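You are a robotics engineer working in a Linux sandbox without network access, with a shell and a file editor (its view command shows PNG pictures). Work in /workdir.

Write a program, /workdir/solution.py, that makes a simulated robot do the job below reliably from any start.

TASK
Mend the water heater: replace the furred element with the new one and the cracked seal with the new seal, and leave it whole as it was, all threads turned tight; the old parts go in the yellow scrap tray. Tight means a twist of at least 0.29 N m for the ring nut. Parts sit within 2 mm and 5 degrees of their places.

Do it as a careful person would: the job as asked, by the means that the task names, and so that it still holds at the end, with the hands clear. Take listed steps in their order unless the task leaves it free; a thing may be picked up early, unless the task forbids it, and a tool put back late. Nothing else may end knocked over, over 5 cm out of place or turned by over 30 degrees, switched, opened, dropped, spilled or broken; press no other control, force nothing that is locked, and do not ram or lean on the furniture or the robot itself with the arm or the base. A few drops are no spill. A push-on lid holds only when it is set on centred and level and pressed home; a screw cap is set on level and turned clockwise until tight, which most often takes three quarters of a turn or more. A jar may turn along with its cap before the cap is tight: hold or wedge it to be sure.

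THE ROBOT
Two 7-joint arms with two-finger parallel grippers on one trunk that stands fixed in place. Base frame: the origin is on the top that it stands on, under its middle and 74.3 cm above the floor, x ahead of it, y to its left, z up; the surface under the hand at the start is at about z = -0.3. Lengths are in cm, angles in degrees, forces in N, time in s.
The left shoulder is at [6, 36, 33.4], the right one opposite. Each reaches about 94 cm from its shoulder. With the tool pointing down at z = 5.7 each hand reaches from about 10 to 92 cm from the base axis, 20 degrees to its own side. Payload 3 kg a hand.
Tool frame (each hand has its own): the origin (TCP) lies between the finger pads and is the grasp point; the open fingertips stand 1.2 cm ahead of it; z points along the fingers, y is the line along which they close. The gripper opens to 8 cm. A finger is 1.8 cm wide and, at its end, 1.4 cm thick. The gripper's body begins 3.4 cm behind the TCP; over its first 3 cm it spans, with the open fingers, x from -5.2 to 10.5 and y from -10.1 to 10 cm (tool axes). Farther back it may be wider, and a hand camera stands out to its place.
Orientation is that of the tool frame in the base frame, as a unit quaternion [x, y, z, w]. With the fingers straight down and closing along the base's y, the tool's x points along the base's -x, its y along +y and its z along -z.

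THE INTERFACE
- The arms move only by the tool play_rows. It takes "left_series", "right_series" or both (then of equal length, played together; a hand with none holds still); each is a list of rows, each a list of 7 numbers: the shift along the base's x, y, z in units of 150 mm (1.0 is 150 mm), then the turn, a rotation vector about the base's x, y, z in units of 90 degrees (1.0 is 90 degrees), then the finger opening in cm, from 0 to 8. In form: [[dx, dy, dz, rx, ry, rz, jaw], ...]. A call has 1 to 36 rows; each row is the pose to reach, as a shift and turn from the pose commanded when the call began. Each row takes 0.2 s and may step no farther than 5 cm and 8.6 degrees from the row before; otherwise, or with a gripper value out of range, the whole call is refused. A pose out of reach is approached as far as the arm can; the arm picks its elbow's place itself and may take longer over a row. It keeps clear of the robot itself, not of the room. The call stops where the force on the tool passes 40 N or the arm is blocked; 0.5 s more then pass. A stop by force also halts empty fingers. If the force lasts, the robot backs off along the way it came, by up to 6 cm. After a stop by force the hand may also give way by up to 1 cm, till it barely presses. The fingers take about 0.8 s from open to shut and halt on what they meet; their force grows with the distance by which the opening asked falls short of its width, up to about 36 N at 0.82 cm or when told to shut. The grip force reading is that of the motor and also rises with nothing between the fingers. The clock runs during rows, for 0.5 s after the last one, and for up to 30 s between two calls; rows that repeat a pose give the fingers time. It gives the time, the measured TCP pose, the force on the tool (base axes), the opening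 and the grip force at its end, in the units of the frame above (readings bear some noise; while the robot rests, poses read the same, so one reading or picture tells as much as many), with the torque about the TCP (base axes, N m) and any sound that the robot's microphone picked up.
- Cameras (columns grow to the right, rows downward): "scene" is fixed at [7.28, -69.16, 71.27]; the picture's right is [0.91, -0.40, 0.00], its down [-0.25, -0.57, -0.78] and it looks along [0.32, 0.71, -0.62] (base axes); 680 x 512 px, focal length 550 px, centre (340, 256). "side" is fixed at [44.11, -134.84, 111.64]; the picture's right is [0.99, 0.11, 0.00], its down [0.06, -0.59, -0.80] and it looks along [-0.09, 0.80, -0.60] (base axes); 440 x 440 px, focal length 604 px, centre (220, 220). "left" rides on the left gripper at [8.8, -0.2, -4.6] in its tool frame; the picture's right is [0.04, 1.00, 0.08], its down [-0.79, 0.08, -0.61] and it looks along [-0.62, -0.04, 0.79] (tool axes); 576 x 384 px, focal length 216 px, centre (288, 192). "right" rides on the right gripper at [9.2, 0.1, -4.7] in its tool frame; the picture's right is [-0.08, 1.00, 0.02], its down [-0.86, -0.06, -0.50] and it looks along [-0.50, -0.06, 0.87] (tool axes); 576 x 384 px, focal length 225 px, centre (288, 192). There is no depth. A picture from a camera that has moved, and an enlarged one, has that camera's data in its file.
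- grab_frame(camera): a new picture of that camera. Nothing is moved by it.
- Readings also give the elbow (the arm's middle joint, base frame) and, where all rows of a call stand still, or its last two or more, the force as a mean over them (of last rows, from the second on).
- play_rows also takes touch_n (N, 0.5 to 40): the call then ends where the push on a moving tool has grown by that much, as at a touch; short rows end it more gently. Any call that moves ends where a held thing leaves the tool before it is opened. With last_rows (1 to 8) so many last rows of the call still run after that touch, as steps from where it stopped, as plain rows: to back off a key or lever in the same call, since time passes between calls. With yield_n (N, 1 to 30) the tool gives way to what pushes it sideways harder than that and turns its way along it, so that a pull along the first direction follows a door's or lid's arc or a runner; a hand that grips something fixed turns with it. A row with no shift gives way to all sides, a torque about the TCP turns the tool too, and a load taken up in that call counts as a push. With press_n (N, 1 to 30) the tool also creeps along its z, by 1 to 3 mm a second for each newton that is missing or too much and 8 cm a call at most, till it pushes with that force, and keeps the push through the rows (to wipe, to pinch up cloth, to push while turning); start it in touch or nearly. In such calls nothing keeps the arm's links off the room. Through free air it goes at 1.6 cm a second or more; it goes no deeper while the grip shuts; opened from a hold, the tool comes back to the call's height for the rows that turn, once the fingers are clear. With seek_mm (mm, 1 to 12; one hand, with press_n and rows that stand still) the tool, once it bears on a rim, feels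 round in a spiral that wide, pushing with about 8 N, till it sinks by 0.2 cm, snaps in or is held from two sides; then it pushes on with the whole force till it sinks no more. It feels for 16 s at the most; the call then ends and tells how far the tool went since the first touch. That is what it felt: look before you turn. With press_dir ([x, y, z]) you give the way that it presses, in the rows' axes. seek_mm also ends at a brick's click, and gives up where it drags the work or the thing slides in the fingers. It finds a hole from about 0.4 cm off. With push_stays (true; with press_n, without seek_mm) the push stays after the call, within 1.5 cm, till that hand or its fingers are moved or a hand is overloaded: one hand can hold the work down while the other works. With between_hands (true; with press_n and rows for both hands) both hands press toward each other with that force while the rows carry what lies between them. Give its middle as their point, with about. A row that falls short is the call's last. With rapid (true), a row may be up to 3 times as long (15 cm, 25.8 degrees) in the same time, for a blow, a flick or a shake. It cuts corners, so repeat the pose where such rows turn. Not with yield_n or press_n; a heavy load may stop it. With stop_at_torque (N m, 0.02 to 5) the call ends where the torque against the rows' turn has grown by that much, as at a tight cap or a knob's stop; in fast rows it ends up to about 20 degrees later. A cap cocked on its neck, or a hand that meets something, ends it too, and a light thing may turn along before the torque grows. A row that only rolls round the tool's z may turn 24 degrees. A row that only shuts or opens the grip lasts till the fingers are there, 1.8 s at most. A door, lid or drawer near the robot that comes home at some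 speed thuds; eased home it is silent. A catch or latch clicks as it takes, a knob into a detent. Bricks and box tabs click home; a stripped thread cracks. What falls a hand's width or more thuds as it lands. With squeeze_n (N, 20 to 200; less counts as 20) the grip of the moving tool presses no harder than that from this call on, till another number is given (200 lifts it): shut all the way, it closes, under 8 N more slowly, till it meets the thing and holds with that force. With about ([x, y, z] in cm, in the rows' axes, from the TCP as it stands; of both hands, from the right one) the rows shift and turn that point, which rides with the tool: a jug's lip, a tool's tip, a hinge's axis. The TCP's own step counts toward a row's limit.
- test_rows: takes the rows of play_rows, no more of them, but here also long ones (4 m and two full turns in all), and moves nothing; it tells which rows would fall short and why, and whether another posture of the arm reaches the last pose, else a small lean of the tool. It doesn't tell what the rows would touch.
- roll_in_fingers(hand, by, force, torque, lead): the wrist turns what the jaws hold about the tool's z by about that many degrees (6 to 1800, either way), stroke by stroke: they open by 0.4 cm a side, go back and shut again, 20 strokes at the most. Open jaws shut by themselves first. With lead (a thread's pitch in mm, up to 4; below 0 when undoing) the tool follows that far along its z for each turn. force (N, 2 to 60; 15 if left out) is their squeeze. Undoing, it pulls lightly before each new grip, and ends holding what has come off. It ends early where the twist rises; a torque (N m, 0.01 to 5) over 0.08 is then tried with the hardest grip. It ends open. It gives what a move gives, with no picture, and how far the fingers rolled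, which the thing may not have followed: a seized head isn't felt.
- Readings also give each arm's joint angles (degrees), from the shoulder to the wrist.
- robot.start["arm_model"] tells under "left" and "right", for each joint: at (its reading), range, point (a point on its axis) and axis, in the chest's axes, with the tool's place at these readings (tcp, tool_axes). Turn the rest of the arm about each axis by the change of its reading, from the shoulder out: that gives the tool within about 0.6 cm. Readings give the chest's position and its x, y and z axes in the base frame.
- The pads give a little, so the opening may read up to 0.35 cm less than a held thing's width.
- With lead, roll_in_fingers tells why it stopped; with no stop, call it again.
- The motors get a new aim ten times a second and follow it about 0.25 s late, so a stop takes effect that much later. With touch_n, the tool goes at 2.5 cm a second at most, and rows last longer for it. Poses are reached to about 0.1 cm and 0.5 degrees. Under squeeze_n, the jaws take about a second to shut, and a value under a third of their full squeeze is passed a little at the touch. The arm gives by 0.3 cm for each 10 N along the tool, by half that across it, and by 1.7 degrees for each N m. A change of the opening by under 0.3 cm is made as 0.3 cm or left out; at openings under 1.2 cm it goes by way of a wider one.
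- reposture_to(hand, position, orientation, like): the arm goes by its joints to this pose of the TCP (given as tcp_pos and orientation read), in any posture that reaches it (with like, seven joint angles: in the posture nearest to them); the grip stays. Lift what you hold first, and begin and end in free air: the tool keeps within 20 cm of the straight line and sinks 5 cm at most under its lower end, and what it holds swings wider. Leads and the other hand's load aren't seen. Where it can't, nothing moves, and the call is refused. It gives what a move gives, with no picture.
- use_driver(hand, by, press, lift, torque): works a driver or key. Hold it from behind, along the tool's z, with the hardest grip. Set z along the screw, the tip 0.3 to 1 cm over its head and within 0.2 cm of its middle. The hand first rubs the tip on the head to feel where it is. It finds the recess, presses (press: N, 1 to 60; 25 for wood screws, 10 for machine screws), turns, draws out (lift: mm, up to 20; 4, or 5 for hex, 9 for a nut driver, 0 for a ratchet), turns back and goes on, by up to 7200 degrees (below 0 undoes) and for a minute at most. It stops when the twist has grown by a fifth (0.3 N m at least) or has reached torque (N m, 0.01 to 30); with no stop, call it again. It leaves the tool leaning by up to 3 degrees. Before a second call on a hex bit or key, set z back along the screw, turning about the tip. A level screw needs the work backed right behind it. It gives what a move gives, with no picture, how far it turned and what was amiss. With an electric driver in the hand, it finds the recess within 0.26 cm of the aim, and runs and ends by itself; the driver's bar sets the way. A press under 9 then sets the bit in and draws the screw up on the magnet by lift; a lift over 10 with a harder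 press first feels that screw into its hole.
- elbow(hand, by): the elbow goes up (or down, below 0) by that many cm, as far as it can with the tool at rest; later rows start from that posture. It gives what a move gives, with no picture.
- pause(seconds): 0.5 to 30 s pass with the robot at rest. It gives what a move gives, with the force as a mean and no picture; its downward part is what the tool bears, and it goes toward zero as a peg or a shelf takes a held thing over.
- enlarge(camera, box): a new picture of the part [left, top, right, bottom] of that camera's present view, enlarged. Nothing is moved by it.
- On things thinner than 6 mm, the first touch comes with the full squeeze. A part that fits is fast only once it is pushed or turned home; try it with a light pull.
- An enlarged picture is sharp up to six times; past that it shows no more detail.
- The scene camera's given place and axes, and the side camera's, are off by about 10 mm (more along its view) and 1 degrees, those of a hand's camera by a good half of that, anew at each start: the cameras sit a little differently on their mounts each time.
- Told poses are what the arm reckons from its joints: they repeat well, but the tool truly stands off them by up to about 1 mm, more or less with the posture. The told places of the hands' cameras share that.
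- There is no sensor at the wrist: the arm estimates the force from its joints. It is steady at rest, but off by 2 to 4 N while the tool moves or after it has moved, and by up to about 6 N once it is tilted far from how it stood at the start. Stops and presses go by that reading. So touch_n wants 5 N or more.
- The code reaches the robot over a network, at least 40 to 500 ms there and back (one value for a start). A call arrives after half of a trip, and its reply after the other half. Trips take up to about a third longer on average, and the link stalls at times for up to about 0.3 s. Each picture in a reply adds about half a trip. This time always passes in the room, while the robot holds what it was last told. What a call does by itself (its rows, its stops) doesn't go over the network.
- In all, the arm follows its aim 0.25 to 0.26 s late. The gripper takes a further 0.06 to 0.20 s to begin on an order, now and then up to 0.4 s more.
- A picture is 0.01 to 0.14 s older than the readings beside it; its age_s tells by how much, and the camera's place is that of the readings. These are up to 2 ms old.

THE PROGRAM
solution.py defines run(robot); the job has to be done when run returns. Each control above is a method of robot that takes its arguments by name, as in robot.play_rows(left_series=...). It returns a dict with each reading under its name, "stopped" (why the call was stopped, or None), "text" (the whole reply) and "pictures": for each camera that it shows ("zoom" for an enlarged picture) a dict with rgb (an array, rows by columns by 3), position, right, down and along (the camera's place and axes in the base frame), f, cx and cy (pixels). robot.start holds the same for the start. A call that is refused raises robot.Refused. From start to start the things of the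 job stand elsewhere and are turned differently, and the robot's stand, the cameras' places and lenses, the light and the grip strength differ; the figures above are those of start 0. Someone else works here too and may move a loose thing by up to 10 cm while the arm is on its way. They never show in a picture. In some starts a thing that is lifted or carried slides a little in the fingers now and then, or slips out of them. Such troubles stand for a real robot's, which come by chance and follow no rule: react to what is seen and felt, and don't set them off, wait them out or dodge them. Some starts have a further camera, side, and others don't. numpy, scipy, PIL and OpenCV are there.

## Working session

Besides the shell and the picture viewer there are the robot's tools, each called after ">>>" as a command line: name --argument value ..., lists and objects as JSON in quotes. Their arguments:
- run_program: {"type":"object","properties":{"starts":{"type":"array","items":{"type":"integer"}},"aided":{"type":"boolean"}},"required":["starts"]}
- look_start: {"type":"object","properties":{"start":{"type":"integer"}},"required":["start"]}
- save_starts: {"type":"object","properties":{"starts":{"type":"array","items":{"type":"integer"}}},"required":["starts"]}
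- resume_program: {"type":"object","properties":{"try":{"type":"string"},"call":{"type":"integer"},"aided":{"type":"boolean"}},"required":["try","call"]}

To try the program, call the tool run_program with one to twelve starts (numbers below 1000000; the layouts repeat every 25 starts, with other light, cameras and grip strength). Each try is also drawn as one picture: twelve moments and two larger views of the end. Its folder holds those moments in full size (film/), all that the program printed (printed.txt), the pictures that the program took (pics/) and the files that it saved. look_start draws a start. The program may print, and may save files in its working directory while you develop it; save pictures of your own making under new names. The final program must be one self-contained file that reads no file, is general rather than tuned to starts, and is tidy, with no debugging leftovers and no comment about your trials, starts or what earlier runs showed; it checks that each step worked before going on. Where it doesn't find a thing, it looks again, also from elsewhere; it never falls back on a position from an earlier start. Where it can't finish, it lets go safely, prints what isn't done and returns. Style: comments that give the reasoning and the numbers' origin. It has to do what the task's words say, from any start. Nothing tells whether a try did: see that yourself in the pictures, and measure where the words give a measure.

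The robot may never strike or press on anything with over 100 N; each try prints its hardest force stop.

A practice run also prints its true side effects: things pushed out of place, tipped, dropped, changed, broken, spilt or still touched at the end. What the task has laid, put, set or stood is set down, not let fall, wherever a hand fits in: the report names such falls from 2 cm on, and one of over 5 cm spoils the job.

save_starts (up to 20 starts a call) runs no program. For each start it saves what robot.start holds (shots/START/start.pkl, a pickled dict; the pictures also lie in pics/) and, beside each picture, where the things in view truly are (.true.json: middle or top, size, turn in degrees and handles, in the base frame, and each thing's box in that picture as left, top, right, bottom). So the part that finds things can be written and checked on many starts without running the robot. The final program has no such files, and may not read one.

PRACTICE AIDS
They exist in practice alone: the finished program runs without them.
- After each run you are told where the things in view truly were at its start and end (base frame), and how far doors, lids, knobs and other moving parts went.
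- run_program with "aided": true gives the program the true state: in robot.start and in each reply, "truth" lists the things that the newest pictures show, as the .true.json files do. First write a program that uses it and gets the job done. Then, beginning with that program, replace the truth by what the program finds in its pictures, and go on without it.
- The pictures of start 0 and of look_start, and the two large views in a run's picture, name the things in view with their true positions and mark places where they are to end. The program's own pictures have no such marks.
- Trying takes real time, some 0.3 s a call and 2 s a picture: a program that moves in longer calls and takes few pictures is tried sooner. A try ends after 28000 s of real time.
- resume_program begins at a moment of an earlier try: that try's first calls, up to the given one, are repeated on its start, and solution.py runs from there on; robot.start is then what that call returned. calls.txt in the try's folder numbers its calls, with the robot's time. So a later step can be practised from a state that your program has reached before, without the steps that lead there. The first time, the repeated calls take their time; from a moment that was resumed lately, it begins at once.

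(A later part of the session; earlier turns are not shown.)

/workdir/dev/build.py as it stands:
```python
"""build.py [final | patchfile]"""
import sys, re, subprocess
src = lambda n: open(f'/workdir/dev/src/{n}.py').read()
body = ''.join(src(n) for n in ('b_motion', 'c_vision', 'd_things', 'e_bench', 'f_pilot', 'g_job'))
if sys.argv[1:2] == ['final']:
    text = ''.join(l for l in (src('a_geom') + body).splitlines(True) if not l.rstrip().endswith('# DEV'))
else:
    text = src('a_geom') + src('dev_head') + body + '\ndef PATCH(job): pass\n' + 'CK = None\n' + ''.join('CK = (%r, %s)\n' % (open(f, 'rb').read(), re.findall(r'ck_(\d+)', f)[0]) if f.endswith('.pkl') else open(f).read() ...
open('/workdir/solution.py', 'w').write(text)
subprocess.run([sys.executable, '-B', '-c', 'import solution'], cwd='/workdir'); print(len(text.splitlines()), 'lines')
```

>>> run_program --starts '[300,301,302,303,304,305,306,307,308,309,310,311]'

```text
start 300: the program ran to its end; ended at 671 s after 329 calls; force stops 0; side effects: none; picture: runs/072_start300/film.png
truly, at the start (base frame, cm): new seal middle [21.3, -27.7, 0.1], turned -154.0 degrees; new element middle [24.3, -16.7, 5.7], turned 133.0 degrees; ring nut middle [34.1, 2.6, 11.6], turned -91.0 degrees; furred element middle [34.1, 2.6, 10.1], turned -91.0 degrees; yellow scrap tray top [28.9, 22.1, 0.1], turned -80.0 degrees; leaflet middle [57.1, 29.4, 13.2], turned -84.0 degrees; element stand middle [44.1, -21.7, 4.2], turned -4.0 degrees
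truly, at the end (base frame, cm): new seal middle [34.1, 2.5, 11.6], turned -152.0 degrees; new element middle [34.1, 2.6, 10.1], turned -90.0 degrees; ring nut middle [34.1, 2.6, 11.5], turned -150.0 degrees; furred element middle [24.1, 21.2, 6.0], turned -60.0 degrees; cracked seal middle [33.8, 25.2, 0.5], turned -19.0 degrees; yellow scrap tray top [28.9, 22.1, 0.1], turned -80.0 degrees
The heater is mended, and the old parts are in the tray.

start 301: the program ran to its end; ended at 664 s after 344 calls; force stops 0; side effects: none; picture: runs/072_start301/film.png
truly, at the start (base frame, cm): new seal middle [13.5, -6.8, 0.4], turned 48.0 degrees; new element middle [20.0, -21.5, 6.2], turned 8.0 degrees; ring nut middle [36.1, 6.6, 12.5], turned -93.0 degrees; furred element middle [36.1, 6.6, 10.9], turned -93.0 degrees; yellow scrap tray top [27.0, 28.3, 0.3], turned -78.0 degrees; leaflet middle [57.2, 28.9, 13.2], turned -96.0 degrees; element stand middle [39.5, -20.6, 4.7], turned -76.0 degrees
truly, at the end (base frame, cm): new seal middle [36.1, 6.6, 12.5], turned -175.0 degrees; new element middle [36.2, 6.7, 10.9], turned -92.0 degrees; ring nut middle [36.1, 6.6, 12.4], turned -80.0 degrees; furred element middle [22.5, 25.2, 6.7], turned -58.0 degrees; cracked seal middle [31.0, 33.3, 0.8], turned -49.0 degrees; yellow scrap tray top [27.0, 28.3, 0.3], turned -78.0 degrees
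The heater is mended, and the old parts are in the tray.

start 302: the program ran to its end; ended at 652 s after 302 calls; force stops 0; side effects: none; picture: runs/072_start302/film.png
truly, at the start (base frame, cm): new seal middle [26.9, -3.0, -0.1], turned -38.0 degrees; new element middle [17.7, 1.5, 5.5], turned -35.0 degrees; ring nut middle [33.7, 8.7, 11.5], turned -89.0 degrees; furred element middle [33.7, 8.7, 10.0], turned -89.0 degrees; yellow scrap tray top [25.8, 29.3, -0.2], turned -85.0 degrees; leaflet middle [55.5, 34.5, 12.3], turned -89.0 degrees; element stand middle [35.1, -18.3, 4.0], turned -52.0 degrees; yellow scrap tray middle [25.8, 29.3, 1.0], turned -85.0 degrees
truly, at the end (base frame, cm): new seal middle [33.7, 8.7, 11.5], turned -95.0 degrees; new element middle [33.7, 8.7, 9.9], turned -89.0 degrees; ring nut middle [33.7, 8.7, 11.4], turned 120.0 degrees; furred element middle [26.4, 24.8, 5.9], turned -65.0 degrees; cracked seal middle [25.5, 34.3, 0.3], turned 54.0 degrees; yellow scrap tray top [25.8, 29.3, -0.2], turned -85.0 degrees
The heater is mended, and the old parts are in the tray.

start 303: the program ran to its end; ended at 728 s after 386 calls; force stops 0; side effects: none; picture: runs/072_start303/film.png
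truly, at the start (base frame, cm): new seal middle [21.0, -6.0, -0.3], turned 63.0 degrees; new element middle [24.9, -36.5, 5.0], turned -159.0 degrees; ring nut middle [32.3, -10.9, 10.6], turned -94.0 degrees; furred element middle [32.3, -10.9, 9.2], turned -94.0 degrees; yellow scrap tray top [22.6, 15.8, -0.4], turned -69.0 degrees; leaflet middle [59.4, 20.7, 12.6], turned -91.0 degrees; element stand middle [35.0, -27.1, 3.5], turned -41.0 degrees
truly, at the end (base frame, cm): new seal middle [32.4, -10.9, 10.6], turned -140.0 degrees; new element middle [32.3, -11.0, 9.2], turned -96.0 degrees; ring nut middle [32.3, -10.9, 10.5], turned 73.0 degrees; furred element middle [27.2, 19.6, 5.4], turned 11.0 degrees; cracked seal middle [19.0, 10.2, 0.1], turned -51.0 degrees; yellow scrap tray top [22.6, 15.8, -0.4], turned -69.0 degrees
Trying again to put the cracked seal in the tray: stopped in row 6 (right hand): the held thing left the tool.
Trying again to put the cracked seal in the tray: the cracked seal lies otherwise than the grip was chosen for.
The heater is mended, and the old parts are in the tray.

start 304: the program ran to its end; ended at 977 s after 485 calls; force stops 0; side effects: wj ht old seal was dropped, not set down; picture: runs/072_start304/film.png
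truly, at the start (base frame, cm): new seal middle [20.8, 4.9, 0.2], turned -166.0 degrees; new element middle [32.0, -28.8, 6.0], turned -151.0 degrees; ring nut middle [33.2, 2.8, 12.2], turned -95.0 degrees; furred element middle [33.2, 2.8, 10.6], turned -95.0 degrees; yellow scrap tray top [35.7, 22.7, 0.1], turned -96.0 degrees; leaflet middle [63.7, 34.0, 14.1], turned -95.0 degrees; yellow scrap tray middle [35.7, 22.7, 1.2], turned -96.0 degrees; element stand middle [34.6, -12.2, 4.4], turned -111.0 degrees
truly, at the end (base frame, cm): new seal middle [20.8, 4.9, 0.2], turned -166.0 degrees; new element middle [32.0, -28.8, 6.0], turned -151.0 degrees; ring nut middle [57.3, -6.2, 1.4], turned 30.0 degrees; furred element middle [31.1, 20.7, 6.4], turned -47.0 degrees; cracked seal middle [30.4, 14.1, 2.2], turned 5.0 degrees; yellow scrap tray top [35.7, 22.7, 0.1], turned -96.0 degrees
Trying again to put the cracked seal in the tray: stopped in row 2 (right hand): the held thing left the tool.
Trying again to put the cracked seal in the tray: no hand can get at the cracked seal.
Trying again to put the cracked seal in the tray: the cracked seal is not where it was.
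Trying again to put the cracked seal in the tray: no hand can get at the cracked seal.
Trying again to put the cracked seal in the tray: no hand can get at the cracked seal.
Trying again to put the cracked seal in the tray: no hand can get at the cracked seal.
Trying again to put the cracked seal in the tray: no hand can get at the cracked seal.
Trying again to put the cracked seal in the tray: no hand can get at the cracked seal.
Trying again to put the cracked seal in the tray: no hand can get at the cracked seal.
Trying again to put the cracked seal in the tray: no hand can get at the cracked seal.
Trying again to put the cracked seal in the tray: no hand can get at the cracked seal.
Trying again to put the cracked seal in the tray: no hand can get at the cracked seal.
Trying again to put the cracked seal in the tray: no hand can get at the cracked seal.
Trying again to put the cracked seal in the tray: no hand can get at the cracked seal.
Trying again to put the cracked seal in the tray: no hand can get at the cracked seal.
Stopped: no attempt to put the cracked seal in the tray worked. Not done: put the cracked seal in the tray; fit the new seal; fit the new element; screw the ring nut on tight; see that the old parts are still in the tray.

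start 305: the program ran to its end; ended at 880 s after 398 calls; force stops 0; side effects: none; picture: runs/072_start305/film.png
truly, at the start (base frame, cm): new seal middle [28.6, -18.8, 0.1], turned 101.0 degrees; new element middle [25.9, -32.5, 5.9], turned 44.0 degrees; ring nut middle [36.1, -3.3, 12.1], turned -96.0 degrees; furred element middle [36.1, -3.3, 10.6], turned -96.0 degrees; yellow scrap tray top [42.2, 15.5, 0.0], turned -98.0 degrees; leaflet middle [65.4, 22.4, 13.7], turned -100.0 degrees; yellow scrap tray middle [42.2, 15.5, 1.1], turned -98.0 degrees; element stand middle [49.3, -22.9, 4.4], turned -99.0 degrees
truly, at the end (base frame, cm): new seal middle [36.2, -3.3, 12.2], turned 174.0 degrees; new element middle [36.1, -3.3, 10.6], turned -98.0 degrees; ring nut middle [36.1, -3.3, 12.1], turned -116.0 degrees; furred element middle [37.9, 17.9, 6.3], turned -78.0 degrees; cracked seal middle [46.2, 10.7, 0.5], turned -178.0 degrees; yellow scrap tray top [42.2, 15.5, 0.0], turned -98.0 degrees
Trying again to fit the new element: the new element caught on something on the way down.
Trying again to fit the new element: stopped in row 9 (right hand): the held thing left the tool.
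Trying again to fit the new element: stopped in row 22 (right hand): the held thing left the tool.
The heater is mended, and the old parts are in the tray.

start 306: the program ran to its end; ended at 729 s after 356 calls; force stops 0; side effects: none; picture: runs/072_start306/film.png
truly, at the start (base frame, cm): new seal middle [21.3, -8.4, -0.2], turned 33.0 degrees; new element middle [19.6, -19.2, 5.3], turned -44.0 degrees; ring nut middle [35.1, -3.1, 11.0], turned -84.0 degrees; furred element middle [35.1, -3.1, 9.6], turned -84.0 degrees; yellow scrap tray top [17.5, 16.4, -0.2], turned -75.0 degrees; leaflet middle [56.7, 19.1, 12.6], turned -91.0 degrees; element stand middle [49.2, -13.2, 3.8], turned -128.0 degrees
truly, at the end (base frame, cm): new seal middle [35.1, -3.1, 11.1], turned 79.0 degrees; new element middle [35.0, -3.1, 9.6], turned 95.0 degrees; ring nut middle [35.1, -3.1, 11.0], turned -155.0 degrees; furred element middle [14.3, 11.4, 5.7], turned -35.0 degrees; cracked seal middle [21.5, 19.5, 0.3], turned 25.0 degrees; yellow scrap tray top [17.5, 16.4, -0.2], turned -75.0 degrees
Trying again to fit the new seal: the new seal lies otherwise than the grip was chosen for.
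The heater is mended, and the old parts are in the tray.

start 307: the program ran to its end; ended at 629 s after 316 calls; force stops 0; side effects: none; picture: runs/072_start307/film.png
truly, at the start (base frame, cm): new seal middle [24.4, -16.9, -0.3], turned -119.0 degrees; new element middle [44.0, -16.5, 5.4], turned 46.0 degrees; ring nut middle [29.3, -3.9, 11.5], turned -95.0 degrees; furred element middle [29.3, -3.9, 9.9], turned -95.0 degrees; yellow scrap tray top [29.2, 22.0, -0.4], turned -94.0 degrees; leaflet middle [51.7, 21.5, 11.5], turned -90.0 degrees; element stand middle [37.1, -27.1, 3.8], turned -45.0 degrees
truly, at the end (base frame, cm): new seal middle [29.3, -3.8, 11.5], turned -163.0 degrees; new element middle [29.3, -3.9, 9.9], turned 84.0 degrees; ring nut middle [29.3, -3.9, 11.4], turned -179.0 degrees; furred element middle [24.5, 22.5, 5.8], turned -54.0 degrees; cracked seal middle [34.5, 21.8, 0.1], turned -74.0 degrees; yellow scrap tray top [29.2, 22.1, -0.4], turned -94.0 degrees
The heater is mended, and the old parts are in the tray.

start 308: the program ran to its end; ended at 750 s after 357 calls; force stops 0; side effects: none; picture: runs/072_start308/film.png
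truly, at the start (base frame, cm): new seal middle [29.1, -18.0, 0.5], turned 108.0 degrees; new element middle [18.9, -4.5, 5.9], turned 65.0 degrees; ring nut middle [32.2, 0.2, 11.8], turned -83.0 degrees; furred element middle [32.2, 0.2, 10.3], turned -83.0 degrees; yellow scrap tray top [24.2, 17.2, 0.4], turned -77.0 degrees; leaflet middle [52.0, 35.8, 12.8], turned -91.0 degrees; element stand middle [49.4, -16.6, 4.5], turned -75.0 degrees
truly, at the end (base frame, cm): new seal middle [32.1, 0.2, 11.8], turned -145.0 degrees; new element middle [32.1, 0.2, 10.3], turned 97.0 degrees; ring nut middle [32.2, 0.2, 11.7], turned -137.0 degrees; furred element middle [18.8, 16.0, 6.4], turned -38.0 degrees; cracked seal middle [29.4, 22.1, 0.9], turned -18.0 degrees; yellow scrap tray top [24.2, 17.3, 0.4], turned -77.0 degrees
Trying again to fit the new seal: the new seal is not where it was.
Trying again to fit the new seal: stopped in row 22 (right hand): the held thing left the tool.
The heater is mended, and the old parts are in the tray.

start 309: the program ran to its end; ended at 684 s after 365 calls; force stops 0; side effects: none; picture: runs/072_start309/film.png
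truly, at the start (base frame, cm): new seal middle [54.7, -8.6, 0.2], turned 173.0 degrees; new element middle [48.5, -21.2, 2.0], turned -121.0 degrees; ring nut middle [31.3, -7.5, 12.2], turned -84.0 degrees; furred element middle [31.3, -7.5, 10.7], turned -84.0 degrees; yellow scrap tray top [15.7, 17.4, 0.1], turned -86.0 degrees; leaflet middle [49.8, 29.8, 12.9], turned -93.0 degrees
truly, at the end (base frame, cm): new seal middle [31.3, -7.4, 12.3], turned -130.0 degrees; new element middle [31.3, -7.5, 10.7], turned -85.0 degrees; ring nut middle [31.3, -7.5, 12.2], turned 165.0 degrees; furred element middle [13.6, 12.6, 6.4], turned 74.0 degrees; cracked seal middle [21.1, 18.0, 0.6], turned -46.0 degrees; yellow scrap tray top [15.7, 17.4, 0.1], turned -86.0 degrees
Trying again to fit the new element: the new element caught on something on the way down.
Trying again to fit the new element: stopped in row 7 (right hand): the held thing left the tool.
The heater is mended, and the old parts are in the tray.

start 310: the program ran to its end; ended at 592 s after 297 calls; force stops 0; side effects: none; picture: runs/072_start310/film.png
truly, at the start (base frame, cm): new seal middle [28.4, -7.9, -0.1], turned -59.0 degrees; new element middle [52.1, -12.6, 5.6], turned 171.0 degrees; ring nut middle [32.5, 6.6, 11.7], turned -87.0 degrees; furred element middle [32.5, 6.6, 10.1], turned -87.0 degrees; yellow scrap tray top [30.5, 28.7, -0.2], turned -90.0 degrees; leaflet middle [52.2, 44.5, 12.8], turned -86.0 degrees; yellow scrap tray middle [30.5, 28.7, 1.0], turned -90.0 degrees
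truly, at the end (base frame, cm): new seal middle [32.5, 6.6, 11.7], turned -137.0 degrees; new element middle [32.5, 6.7, 10.1], turned -87.0 degrees; ring nut middle [32.5, 6.6, 11.6], turned 152.0 degrees; furred element middle [36.6, 29.0, 6.0], turned -71.0 degrees; cracked seal middle [27.8, 29.0, 0.3], turned -51.0 degrees; yellow scrap tray top [30.5, 28.7, -0.2], turned -90.0 degrees
The heater is mended, and the old parts are in the tray.

start 311: the program ran to its end; ended at 652 s after 284 calls; force stops 0; side effects: none; picture: runs/072_start311/film.png
truly, at the start (base frame, cm): new seal middle [26.2, -10.3, -0.5], turned -141.0 degrees; new element middle [29.2, -28.7, 4.8], turned 52.0 degrees; ring nut middle [36.6, -5.3, 10.5], turned -94.0 degrees; furred element middle [36.6, -5.3, 9.0], turned -94.0 degrees; yellow scrap tray top [31.1, 18.0, -0.5], turned -97.0 degrees; leaflet middle [61.7, 23.6, 12.0], turned -84.0 degrees; element stand middle [49.8, -12.4, 3.4], turned -137.0 degrees; yellow scrap tray middle [31.1, 18.0, 0.7], turned -97.0 degrees
truly, at the end (base frame, cm): new element middle [36.7, -5.3, 9.0], turned 85.0 degrees; ring nut middle [36.6, -5.3, 10.4], turned 113.0 degrees; furred element middle [27.2, 20.5, 5.2], turned -46.0 degrees; cracked seal middle [36.0, 17.3, -0.1], turned -29.0 degrees; yellow scrap tray top [31.1, 18.0, -0.5], turned -97.0 degrees
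The heater is mended, and the old parts are in the tray.
```

View /workdir/runs/072_start304/film.png

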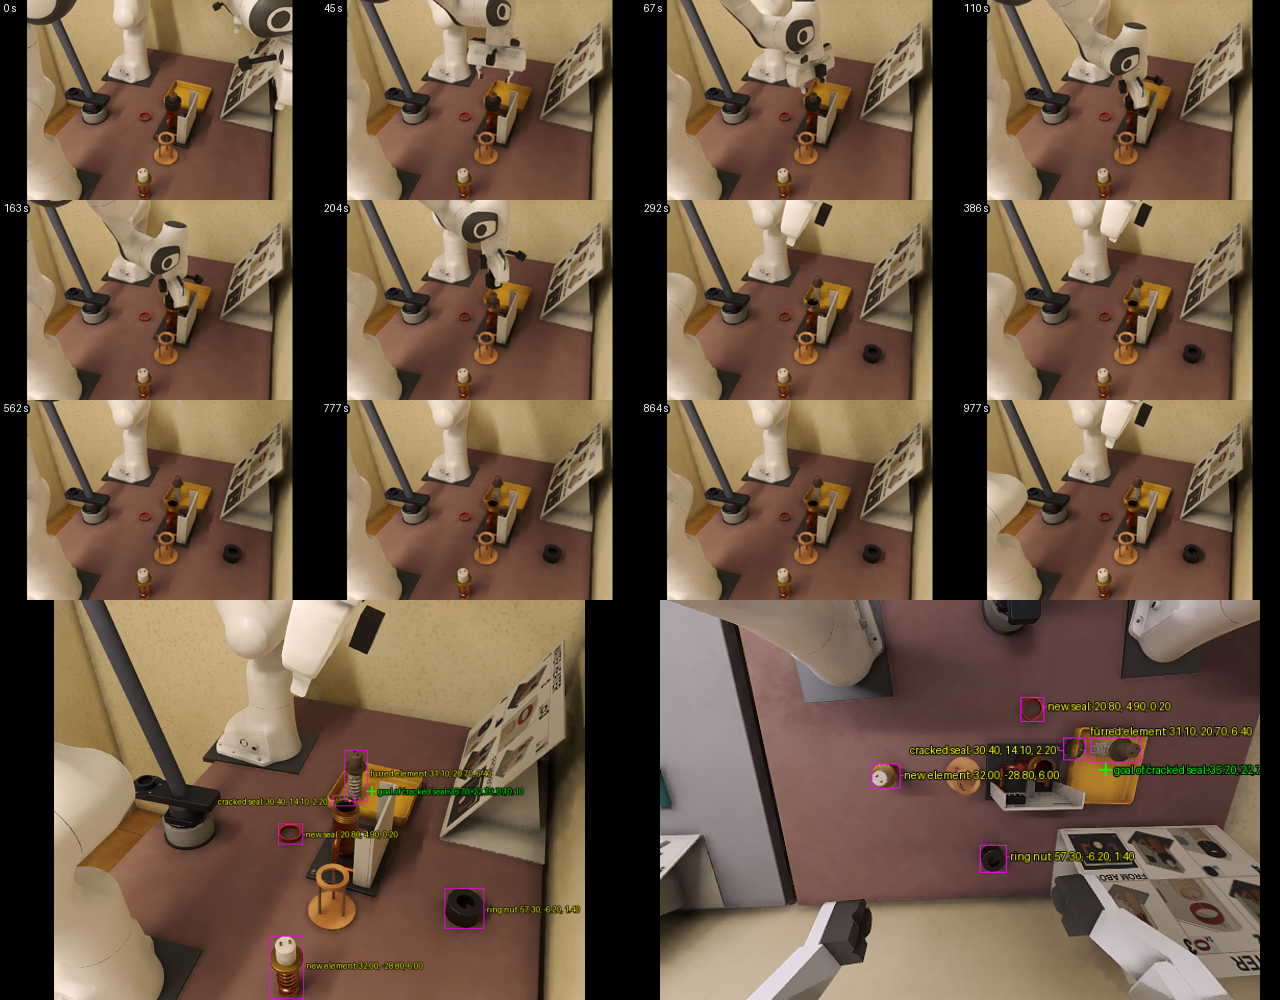

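```bash
cd /workdir && ls runs/072_start304 | head; ls runs/072_start304/pics | grep png | wc -l; grep -n -i "left the tool" runs/072_start304/calls.txt | cut -c1-250; sed -n 135,200p runs/072_start304/calls.txt | cut -c1-160
```

```text
calls.txt
film
film.png
pics
printed.txt
solution.py
124
135 277.2 s play_rows
136 278.9 s play_rows
137 280.9 s play_rows
138 281.1 s enlarge
139 281.9 s test_rows
140 286.9 s play_rows
141 288.6 s play_rows
142 288.7 s grab_frame
143 292.5 s test_rows
144 297.1 s play_rows
145 298.8 s play_rows
146 299.8 s play_rows
147 300.0 s enlarge
148 301.8 s play_rows
149 302.0 s enlarge
150 304.9 s play_rows
151 306.4 s play_rows
152 308.2 s play_rows
153 308.3 s enlarge
154 310.7 s test_rows
155 311.6 s play_rows
156 314.3 s pause
157 315.9 s play_rows
158 318.2 s play_rows
159 318.4 s test_rows
160 323.0 s play_rows
161 323.2 s grab_frame
162 323.4 s test_rows
163 326.7 s play_rows
164 326.8 s grab_frame
165 327.1 s test_rows
166 332.2 s play_rows
167 334.2 s play_rows
168 335.5 s reposture_to
169 335.6 s grab_frame
170 335.9 s test_rows
171 339.1 s play_rows
172 339.3 s grab_frame
173 364.8 s enlarge
174 366.4 s test_rows
175 371.5 s play_rows
176 373.5 s play_rows
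177 373.7 s enlarge
178 380.0 s pause
179 381.4 s play_rows
180 382.5 s play_rows
181 382.7 s test_rows
182 385.9 s play_rows
183 386.1 s grab_frame
184 386.4 s test_rows
185 389.6 s play_rows
186 389.8 s grab_frame
187 390.1 s test_rows
188 395.1 s play_rows
189 397.2 s play_rows
190 398.4 s reposture_to
191 398.6 s grab_frame
192 398.9 s test_rows
193 402.1 s play_rows
194 402.2 s grab_frame
195 404.3 s enlarge
196 406.3 s test_rows
197 411.4 s play_rows
198 413.4 s play_rows
199 413.6 s enlarge
200 415.5 s enlarge
```

```bash
cd /workdir && ls runs/072_start304/pics | grep png | sed -n 25,60p | tr '\n' ' '; cat dev/mont.py | head -30
```

```text
144_right.png 150_zoom.png 152_zoom.png 157_zoom.png 160_right.png 162_zoom.png 169_zoom.png 173_right.png 179_zoom.png 181_zoom.png 186_zoom.png 194_right.png 198_right.png 203_right.png 206_right.png 207_zoom.png 212_zoom.png 219_right.png 222_right.png 227_right.png 230_right.png 231_zoom.png 236_zoom.png 237_zoom.png 241_zoom.png 250_zoom.png 258_right.png 261_right.png 266_right.png 270_right.png 271_zoom.png 275_zoom.png 281_right.png 285_right.png 290_right.png 293_right.png import sys,cv2,numpy as np
def mont(files,out,cols=3,w=None,labels=None):
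    ims=[cv2.imread(f) if isinstance(f,str) else f for f in files]
    if w: ims=[cv2.resize(i,(w,int(i.shape[0]*w/i.shape[1])),interpolation=cv2.INTER_AREA if w<i.shape[1] else cv2.INTER_CUBIC) for i in ims]
    H=max(i.shape[0] for i in ims);W=max(i.shape[1] for i in ims)
    rows=(len(ims)+cols-1)//cols
    M=np.zeros((rows*H,cols*W,3),np.uint8)
    for k,i in enumerate(ims):
        i=i.copy()
        lab=labels[k] if labels else (files[k][-34:] if isinstance(files[k],str) else str(k))
        cv2.putText(i,lab,(3,14),0,0.45,(0,255,255),1)
        M[k//cols*H:k//cols*H+i.shape[0],k%cols*W:k%cols*W+i.shape[1]]=i
    cv2.imwrite(out,M)
if __name__=='__main__':
    mont(sys.argv[4:],sys.argv[1],int(sys.argv[2]),int(sys.argv[3]) or None)
```

```bash
cd /workdir/runs/072_start304/pics && rm -f /tmp/m.png && python3 /workdir/dev/mont.py /tmp/m.png 3 500 181_zoom.png 186_zoom.png 207_zoom.png 212_zoom.png 237_zoom.png 250_zoom.png; cd /workdir; for r in 072_start303 072_start305 072_start308 072_start309; do grep -n "pause" runs/$r/calls.txt | tr '\n' ' '; echo; done
```

```text
148:148 271.2 s pause 172:172 328.4 s pause 
212:212 450.3 s pause 216:216 459.7 s pause 249:249 541.5 s pause 
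174:174 365.1 s pause 208:208 439.1 s pause 
212:212 395.0 s pause 243:243 446.6 s pause 
```

View /tmp/m.png

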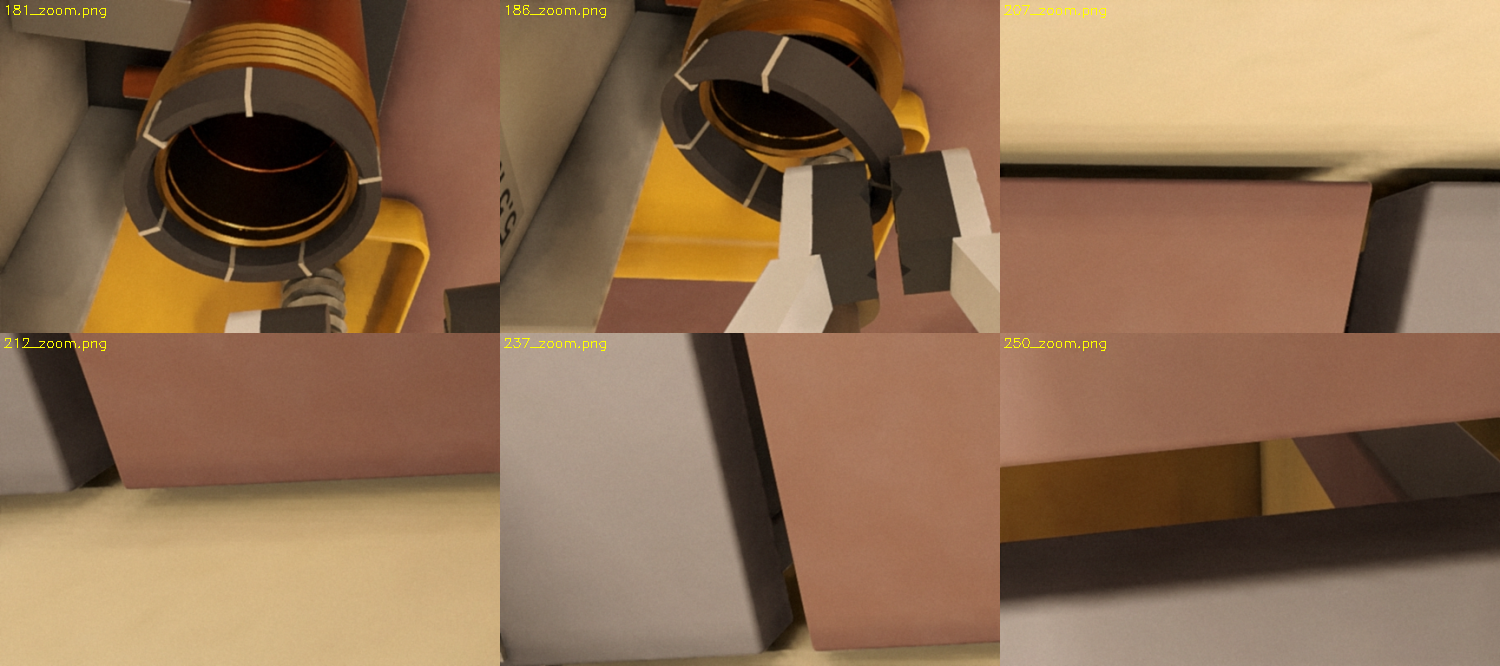

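```bash
cd /workdir && for d in runs/067_* runs/069_* runs/070_*; do echo -n "$d: "; grep -v "^\[[0-9 ]*\]       [rl] " $d/log.txt | sed -n '/== put the cracked/,/== fit the new seal/p' | grep "in hand" | cut -d']' -f2- | tr -s ' ' | tr '\n' ';' | cut -c1-150; echo; done | grep -v '^$'; python3 dev/build.py
```

```text
runs/067_start175:  in hand [0.03 0.18 0.22] [-5.4 0.9 -0. ]; in hand [ 0.02 -0.02 -0.11] [ 3. -0.1 -0. ];
runs/067_start177:  in hand [0.04 0.03 0.04] [0.2 0.1 0. ]; in hand [-0. -0.01 -0.02] [0. 0.1 0. ];
runs/067_start178:  in hand [-0.06 -0.03 0.05] [-0.3 0. -0. ]; in hand [ 0. -0.03 0. ] [-0. -0.1 0. ];
runs/067_start179:  in hand [0.02 0.06 0.17] [-3. 1.4 -0. ]; in hand [ 0.04 0.03 -0.08] [ 0.8 -0.4 0. ]; in hand [ 0.02 -0.07 0.05] [-0.1 0.4 0. ]; in hand [ 0.04 -0.02 
runs/067_start184:  in hand [ 0.05 -0.11 0.03] [-0.4 0.4 -0. ]; in hand [-0.03 0.01 0. ] [ 0.2 -0.1 0. ];
runs/067_start186:  in hand [0.02 0.07 0.04] [-0.5 0.2 -0. ]; in hand [-0.04 -0.02 0.01] [-0.1 -0.2 0. ];
runs/067_start187:  in hand [0.02 0.14 0.33] [-5.5 2. -0. ]; in hand [ 0.01 0.01 -0.06] [ 1. -0.2 -0. ];
runs/067_start189:  in hand [-0. 0.11 0.18] [-2. 0.5 -0. ]; in hand [-0.07 0.03 -0.01] [ 0.5 -0.2 0. ];
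runs/067_start190:  in hand [0.03 0.16 0.24] [-4.3 1. 0. ]; in hand [-0.04 -0.09 -0.05] [ 1. -0.2 -0. ];
runs/067_start191:  in hand [-0.01 0.13 0.2 ] [-3.8 0. 0. ]; in hand [-0.03 -0.04 -0.02] [ 0.9 0.1 -0. ];
runs/067_start192:  in hand [0.03 0.07 0.03] [ 0. 0.4 -0. ]; in hand [ 0.03 0.05 -0.06] [-0.4 -0.2 0. ];
runs/067_start195:  in hand [-0.06 0.14 0.21] [-4.7 0.5 -0. ]; in hand [ 0.02 -0.03 -0. ] [ 0.5 -0.1 0. ];
runs/069_start179:  in hand [-0.05 0.01 0.13] [-1.7 0.2 0. ]; in hand [ 0. 0.01 -0.03] [ 0.6 -0.3 0. ];
runs/069_start190:  in hand [-0. 0.11 0.23] [-5.4 0.7 0. ]; in hand [-0.04 0. -0.02] [ 0.8 -0.1 0. ];
runs/069_start196: 
runs/069_start197:  in hand [0.06 0.05 0.05] [-0.3 0.5 0. ]; in hand [ 0. -0.03 0.07] [-0.1 0.3 -0. ];
runs/069_start198:  in hand [-0.01 0.11 0.15] [-2.4 0.7 -0. ]; in hand [ 0.01 -0.01 0.01] [ 0.3 -0. 0. ];
runs/069_start199:  in hand [0.06 0.14 0.24] [-4.8 1.6 0. ]; in hand [-0.03 -0.02 -0.05] [ 1.4 0.1 -0. ];
runs/069_start200:  in hand [0.03 0.1 0.19] [-3.7 1.4 0. ]; in hand [-0.02 -0. -0.04] [ 0.6 -0.1 -0. ];
runs/069_start201:  in hand [-0.01 0.01 0.04] [-0.2 0.2 0. ]; in hand [-0.01 0. 0.02] [-0.3 -0.1 0. ];
runs/069_start203:  in hand [ 0.03 -0.04 0.01] [-0.1 0.2 -0. ]; in hand [ 0.06 -0.03 -0.01] [ 0.5 0. -0. ];
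runs/069_start204:  in hand [-0.16 -1.05 -0.79] [-5.9 21.8 1.3]; in hand [ 0. -0. 0.] [-0. -0. -0.]; in hand [ 0. 0. -0.] [ 0. 0. -0.]; in hand [0.3 1.26 1.07] [ 1.3 -22
runs/069_start209:  in hand [-0.04 -0.05 0.05] [-0.1 -0.3 0. ]; in hand [0.01 0.01 0.03] [ 0.1 -0.1 0. ];
runs/069_start219:  in hand [ 0.01 -0.06 -0.06] [0.2 0.2 0. ]; in hand [-0.02 0. 0.02] [-0.1 0.1 0. ];
runs/070_start196:  in hand [-0.01 0.18 0.28] [-4.3 1.4 -0. ]; in hand [-0.01 -0.01 -0.01] [ 0.3 -0.2 0. ];
runs/070_start200:  in hand [0. 0.13 0.2 ] [-4.3 0.7 0. ]; in hand [ 0. 0.02 -0.05] [ 0.8 -0.2 0. ];
runs/070_start205:  in hand [0.03 0.14 0.07] [-1.7 0.2 -0. ]; in hand [-0.02 0.05 0.04] [-0. 0.2 -0. ];
runs/070_start206:  in hand [-0.01 0.11 0.17] [-2.3 0.3 0. ]; in hand [ 0.01 0.03 -0.02] [ 0.1 0. -0. ];
runs/070_start207:  in hand [ 0.04 -0. 0. ] [0.6 0.6 0. ]; in hand [-0.04 0.01 -0.02] [-0.2 -0.1 -0. ];
runs/070_start208:  in hand [0.02 0.08 0.27] [-4.3 1.2 0. ]; in hand [ 0.04 -0.02 -0.03] [ 1. 0.1 -0. ];
runs/070_start210:  in hand [-0. 0.16 0.18] [-4.5 1.4 -0. ]; in hand [-0. -0.07 -0.32] [ 4.4 -0.4 -0.1];
runs/070_start213:  in hand [-0. 0.14 0.23] [-3.3 1. -0. ]; in hand [ 0.02 -0.03 -0.04] [ 0.4 -0.2 0. ];
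runs/070_start218:  in hand [0.06 0.11 0.15] [-4.1 1.2 0. ]; in hand [-0.02 -0. -0.05] [ 0.7 -0.4 0. ];
runs/070_start221:  in hand [ 0.02 -0.02 0.05] [0.3 0.1 0. ]; in hand [-0. 0.03 0.01] [-0.5 -0. -0. ];
runs/070_start225:  in hand [0.03 0.09 0.1 ] [-1.5 0.5 0. ]; in hand [ 0. 0. -0.09] [ 0.3 -0.2 0. ];
runs/070_start229:  in hand [-0.03 0.03 0.05] [-0.4 0.1 0. ]; in hand [-0.01 0. 0.06] [-0. -0.3 0. ];
1808 lines
```

>>> run_program --starts '[304,305,309,303]' --aided true

```text
start 304: the program ran to its end; ended at 628 s after 309 calls; force stops 0; side effects: none; picture: runs/073_start304/film.png
truly, at the start (base frame, cm): new seal middle [20.8, 4.9, 0.2], turned -166.0 degrees; new element middle [32.0, -28.8, 6.0], turned -151.0 degrees; ring nut middle [33.2, 2.8, 12.2], turned -95.0 degrees; furred element middle [33.2, 2.8, 10.6], turned -95.0 degrees; yellow scrap tray top [35.7, 22.7, 0.1], turned -96.0 degrees; leaflet middle [63.7, 34.0, 14.1], turned -95.0 degrees; yellow scrap tray middle [35.7, 22.7, 1.2], turned -96.0 degrees; element stand middle [34.6, -12.2, 4.4], turned -111.0 degrees
truly, at the end (base frame, cm): new seal middle [33.3, 2.9, 12.3], turned 169.0 degrees; new element middle [33.2, 2.9, 10.6], turned -95.0 degrees; ring nut middle [33.2, 2.8, 12.2], turned -69.0 degrees; furred element middle [30.8, 23.0, 6.4], turned -57.0 degrees; cracked seal middle [38.5, 24.3, 0.6], turned 21.0 degrees; yellow scrap tray top [35.8, 22.7, 0.1], turned -96.0 degrees
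The heater is mended, and the old parts are in the tray.
[628 51] end elbow (36.39, 627.5) press None

start 305: the program ran to its end; ended at 1197 s after 562 calls; force stops 0; side effects: none; picture: runs/073_start305/film.png
truly, at the start (base frame, cm): new seal middle [28.6, -18.8, 0.1], turned 101.0 degrees; new element middle [25.9, -32.5, 5.9], turned 44.0 degrees; ring nut middle [36.1, -3.3, 12.1], turned -96.0 degrees; furred element middle [36.1, -3.3, 10.6], turned -96.0 degrees; yellow scrap tray top [42.2, 15.5, 0.0], turned -98.0 degrees; leaflet middle [65.4, 22.4, 13.7], turned -100.0 degrees; yellow scrap tray middle [42.2, 15.5, 1.1], turned -98.0 degrees; element stand middle [49.3, -22.9, 4.4], turned -99.0 degrees
truly, at the end (base frame, cm): new seal middle [36.1, -3.3, 12.2], turned -106.0 degrees; new element middle [15.0, -26.3, 1.9], turned 50.0 degrees; ring nut middle [18.1, -0.4, 1.3], turned 91.0 degrees; furred element middle [37.9, 17.8, 6.3], turned -78.0 degrees; cracked seal middle [46.1, 10.7, 0.5], turned -178.0 degrees; yellow scrap tray top [42.2, 15.5, 0.0], turned -98.0 degrees
Trying again to fit the new element: stopped in row 15 (left hand): the held thing left the tool.
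Trying again to fit the new element: no hand can get at the new element.
Trying again to fit the new element: no hand can get at the new element.
Trying again to fit the new element: no hand can get at the new element.
Trying again to fit the new element: no hand can get at the new element.
Trying again to fit the new element: no hand can get at the new element.
Trying again to fit the new element: no hand can get at the new element.
Trying again to fit the new element: no hand can get at the new element.
Trying again to fit the new element: no hand can get at the new element.
Trying again to fit the new element: no hand can get at the new element.
Trying again to fit the new element: no hand can get at the new element.
Trying again to fit the new element: no hand can get at the new element.
Trying again to fit the new element: no hand can get at the new element.
Trying again to fit the new element: no hand can get at the new element.
Trying again to fit the new element: no hand can get at the new element.
Stopped: no attempt to fit the new element worked. Not done: fit the new element; screw the ring nut on tight; see that the old parts are still in the
[1197 195] end elbow (37.8, 228.4) press None

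start 309: the program ran to its end; ended at 655 s after 346 calls; force stops 0; side effects: none; picture: runs/073_start309/film.png
truly, at the start (base frame, cm): new seal middle [54.7, -8.6, 0.2], turned 173.0 degrees; new element middle [48.5, -21.2, 2.0], turned -121.0 degrees; ring nut middle [31.3, -7.5, 12.2], turned -84.0 degrees; furred element middle [31.3, -7.5, 10.7], turned -84.0 degrees; yellow scrap tray top [15.7, 17.4, 0.1], turned -86.0 degrees; leaflet middle [49.8, 29.8, 12.9], turned -93.0 degrees
truly, at the end (base frame, cm): new seal middle [31.4, -7.4, 12.3], turned 39.0 degrees; new element middle [31.4, -7.5, 10.7], turned -85.0 degrees; ring nut middle [31.3, -7.5, 12.2], turned 141.0 degrees; furred element middle [20.7, 20.4, 6.4], turned -146.0 degrees; cracked seal middle [11.0, 12.7, 0.6], turned -133.0 degrees; yellow scrap tray top [15.7, 17.4, 0.1], turned -86.0 degrees
Trying again to fit the new element: stopped in row 5 (right hand): the held thing left the tool.
The heater is mended, and the old parts are in the tray.
[655 75] end elbow (38.42, 637.4) press None

start 303: the program ran to its end; ended at 618 s after 323 calls; force stops 0; side effects: none; picture: runs/073_start303/film.png
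truly, at the start (base frame, cm): new seal middle [21.0, -6.0, -0.3], turned 63.0 degrees; new element middle [24.9, -36.5, 5.0], turned -159.0 degrees; ring nut middle [32.3, -10.9, 10.6], turned -94.0 degrees; furred element middle [32.3, -10.9, 9.2], turned -94.0 degrees; yellow scrap tray top [22.6, 15.8, -0.4], turned -69.0 degrees; leaflet middle [59.4, 20.7, 12.6], turned -91.0 degrees; element stand middle [35.0, -27.1, 3.5], turned -41.0 degrees
truly, at the end (base frame, cm): new seal middle [32.4, -10.9, 10.6], turned -141.0 degrees; new element middle [32.3, -11.0, 9.2], turned -97.0 degrees; ring nut middle [32.3, -10.9, 10.5], turned 85.0 degrees; furred element middle [27.3, 19.6, 5.4], turned 12.0 degrees; cracked seal middle [18.4, 12.1, 0.1], turned -68.0 degrees; yellow scrap tray top [22.6, 15.8, -0.4], turned -69.0 degrees
The heater is mended, and the old parts are in the tray.
[618 55] end elbow (39.49, 23.1) press None
```

```bash
cd /workdir && for r in 073_start304 069_start204 073_start303 070_start207; do echo $r; sed -n '/== put the cracked/,/== fit the new seal/p' runs/$r/log.txt | cut -c1-190 | head -16 | tail -13; done
```

```text
073_start304
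[301 35]   saw#28 cracked seal  [33.12  2.59 11.81] lean 1.6 yaw -4.5 s 1.065 [0.79] ERR [-0.08 -0.2  -0.01] tilt 0 dyaw 0.5
[303 36]   saw#29 cracked seal  [33.13  2.68 11.73] lean 1.0 yaw -4.5 s 1.065 [0.76 0.81] ERR [-0.07 -0.11 -0.09] tilt 0 dyaw 0.5
[306 36]       r [30.84, 2.23, 13.4] F [-0.5, 0.5, 0.9] T 0.08 gap 1.77 0.1 [ 35   6  22 145  -6  30 -39] [6.0]   
[306 36]    lower False -0.02
[310 36]       r [30.85, 2.26, 15.74] F [1.1, -0.9, -1.2] T -0.02 gap 0.41 29.2 [ 35   3  22 145  -3  33 -41] [32]   
[310 36]   saw#30 cracked seal  [33.    2.57 13.79] lean 4.6 yaw -4.7 s 1.065 [0.92] ERR [-0.08 -0.1  -0.13] tilt 4 dyaw 2.3
[310 36]    in hand [0.06 0.12 0.23] [-3.5  1.8 -0. ]
[310 39]    route 0 22 [[31, 2, 18], [30, 7, 18], [31, 12, 15], [34, 16, 16], [38, 20, 16], [40, 22, 12]]
[319 39]   go right [39.8 22.4  1.8] [219.0, array([ 4., -2., -0.])] cost 4.8 None
[320 39]   saw#32 cracked seal  [38.43 24.18  9.07] lean 0.8 yaw 113.9 s 1.065 [0.81] ERR [-0.06 -0.02 -0.15] tilt 1 dyaw 2.9
[320 39]    in hand [-0.   -0.   -0.05] [ 0.7 -0.1 -0. ]
[324 39]       r [39.81, 22.44, 2.46] F [-1.5, -0.1, -0.8] T -0.1 gap 0.41 28.5 [  35   53   28   94  -28   42 -144] [6.0]   
[324 39]    lower False 0.07
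069_start204
[294 26]   saw#28 cracked seal  [33.2   2.72 11.86] lean 1.0 yaw -4.7 s 1.068 [0.9] ERR [-0.   -0.08  0.04] tilt 0 dyaw 0.3
[296 26]   saw#29 cracked seal  [33.21  2.67 11.92] lean 0.7 yaw -4.7 s 1.068 [0.8  0.89] ERR [ 0.01 -0.12  0.1 ] tilt 0 dyaw 0.3
[299 26]       r [30.94, 2.3, 13.63] F [0.2, 1.1, 1.6] T 0.24 gap 1.76 0.0 [ 36   6  21 145  -5  30 -39] [6.0]   
[299 26]    lower False 0.01
[302 26]       r [31.28, 2.39, 15.07] F [0.6, 0.9, -2.3] T -0.11 gap 0.42 27.3 [ 35   4  21 145  -3  31 -42] [25] the force on the tool   
Trying again to put the cracked seal in the tray: the cracked seal does not come free.
[308 26] == put the cracked seal in the tray call 156
[308 27]   saw#30 cracked seal  [34.58  3.15 23.79] lean 22.9 yaw -5.8 s 1.068 [0.76] ERR [1.3  0.54 1.53] tilt 15 dyaw 0.2
[308 27]    in hand [-0.16 -1.05 -0.79] [-5.9 21.8  1.3]
[308 29]    route 0 57 [[31, 2, 22], [25, -2, 16], [21, -11, 8], [29, -18, 13], [40, -18, 12], [50, -16, 5], [54, -8, 7]]
[325 29]   go right [54.4 -8.3  1.3] [122.0, array([5., 1., 0.])] cost 5.6 None
[326 30]   not located cracked seal [0.56716418] [57.8159704  -6.49099627  9.65865685]
[326 30]    in hand [ 0. -0.  0.] [-0. -0. -0.]
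073_start303
[263 37]   saw#28 cracked seal  [ 32.34 -11.02  10.22] lean 1.2 yaw -4.5 s 0.968 [0.85] ERR [ 0.03 -0.12  0.05] tilt 0 dyaw -0.5
[265 38]   saw#29 cracked seal  [ 32.33 -11.02  10.24] lean 0.9 yaw -4.5 s 0.968 [0.83 0.9 ] ERR [ 0.03 -0.12  0.08] tilt 0 dyaw -0.5
[267 38]       r [33.47, -9.29, 11.92] F [0.0, -0.7, 0.4] T 0.13 gap 1.71 0.0 [  36   -1    9  160   -2   21 -100] [6.0]   
[267 38]    lower False -0.04
[271 38]       r [33.51, -9.35, 14.2] F [2.2, -0.2, -1.6] T 0.18 gap 0.41 31.9 [  36   -6    9  160    0   26 -101] [32]   
[271 38]   saw#30 cracked seal  [ 32.37 -11.    12.39] lean 1.4 yaw -4.5 s 0.968 [0.92] ERR [-0.04 -0.1  -0.07] tilt 1 dyaw -1.5
[271 38]    in hand [-0.06 -0.05  0.13] [ 0.6 -0.   0. ]
[271 39]    route 0 27 [[34, -9, 16], [30, -6, 16], [27, -3, 12], [26, 2, 10], [24, 6, 10], [22, 10, 10], [19, 14, 7]]
[279 39]   go right [18.7 14.   1.4] [171.0, array([-1.,  0.,  0.])] cost 2.2 None
[280 40]   saw#32 cracked seal  [18.46 12.08  8.56] lean 0.3 yaw 20.9 s 0.968 [0.82] ERR [-0.04 -0.02 -0.01] tilt 1 dyaw -1.1
[280 40]    in hand [ 0.03 -0.03 -0.02] [-0.5  0.  -0. ]
[284 40]       r [18.63, 14.03, 1.98] F [2.2, -0.1, -1.4] T 0.13 gap 0.42 31.8 [ 57  32  15 131 -23  21 -78] [6.0]   
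[284 40]    lower False 0.03
070_start207
[297 27]   go right [30.6 -2.  12.7] [145.0, array([-0.,  0., -0.])] cost 2.5 [ 1.7 -2.3  0. ]
[300 27]   saw#28 cracked seal  [29.38 -3.94 11.01] lean 0.7 yaw -4.5 s 1.047 [0.87] ERR [ 0.08 -0.03 -0.02] tilt 0 dyaw 0.5
[302 28]   saw#29 cracked seal  [29.37 -3.93 11.  ] lean 0.1 yaw -4.5 s 1.047 [0.8  0.91] ERR [ 0.07 -0.03 -0.03] tilt 0 dyaw 0.5
[306 28]       r [30.64, -2.06, 12.62] F [2.2, 0.2, -0.2] T -0.05 gap 1.77 0.0 [ 37   2  17 153  -3  25 -89] [6.0]   
[306 28]    lower False -0.08
[310 28]       r [30.62, -2.11, 14.99] F [0.7, -0.8, -0.2] T -0.11 gap 0.45 34.1 [ 37  -2  17 153   0  29 -91] [32]   
[310 28]   saw#30 cracked seal  [29.41 -3.96 13.27] lean 1.0 yaw -4.5 s 1.047 [0.95] ERR [ 0.   -0.06 -0.05] tilt 1 dyaw -0.5
[310 28]    in hand [ 0.04 -0.    0.  ] [0.6 0.6 0. ]
[310 29]    route 0 21 [[31, -2, 17], [30, 3, 16], [30, 8, 13], [32, 12, 12], [34, 17, 12], [35, 19, 10]]
[318 29]   go right [34.8 19.2  1.2] [166.0, array([-1., -0., -0.])] cost 3.2 None
[319 29]   saw#32 cracked seal  [34.29 17.05  8.53] lean 0.2 yaw 16.4 s 1.047 [0.93] ERR [-0.   -0.05  0.  ] tilt 1 dyaw -0.6
[319 29]    in hand [-0.04  0.01 -0.02] [-0.2 -0.1 -0. ]
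[324 29]       r [34.83, 19.21, 1.72] F [-0.1, -0.4, 0.6] T -0.02 gap 0.45 34.4 [ 46  43  16 107 -21  33 -91] [6.0]   
```

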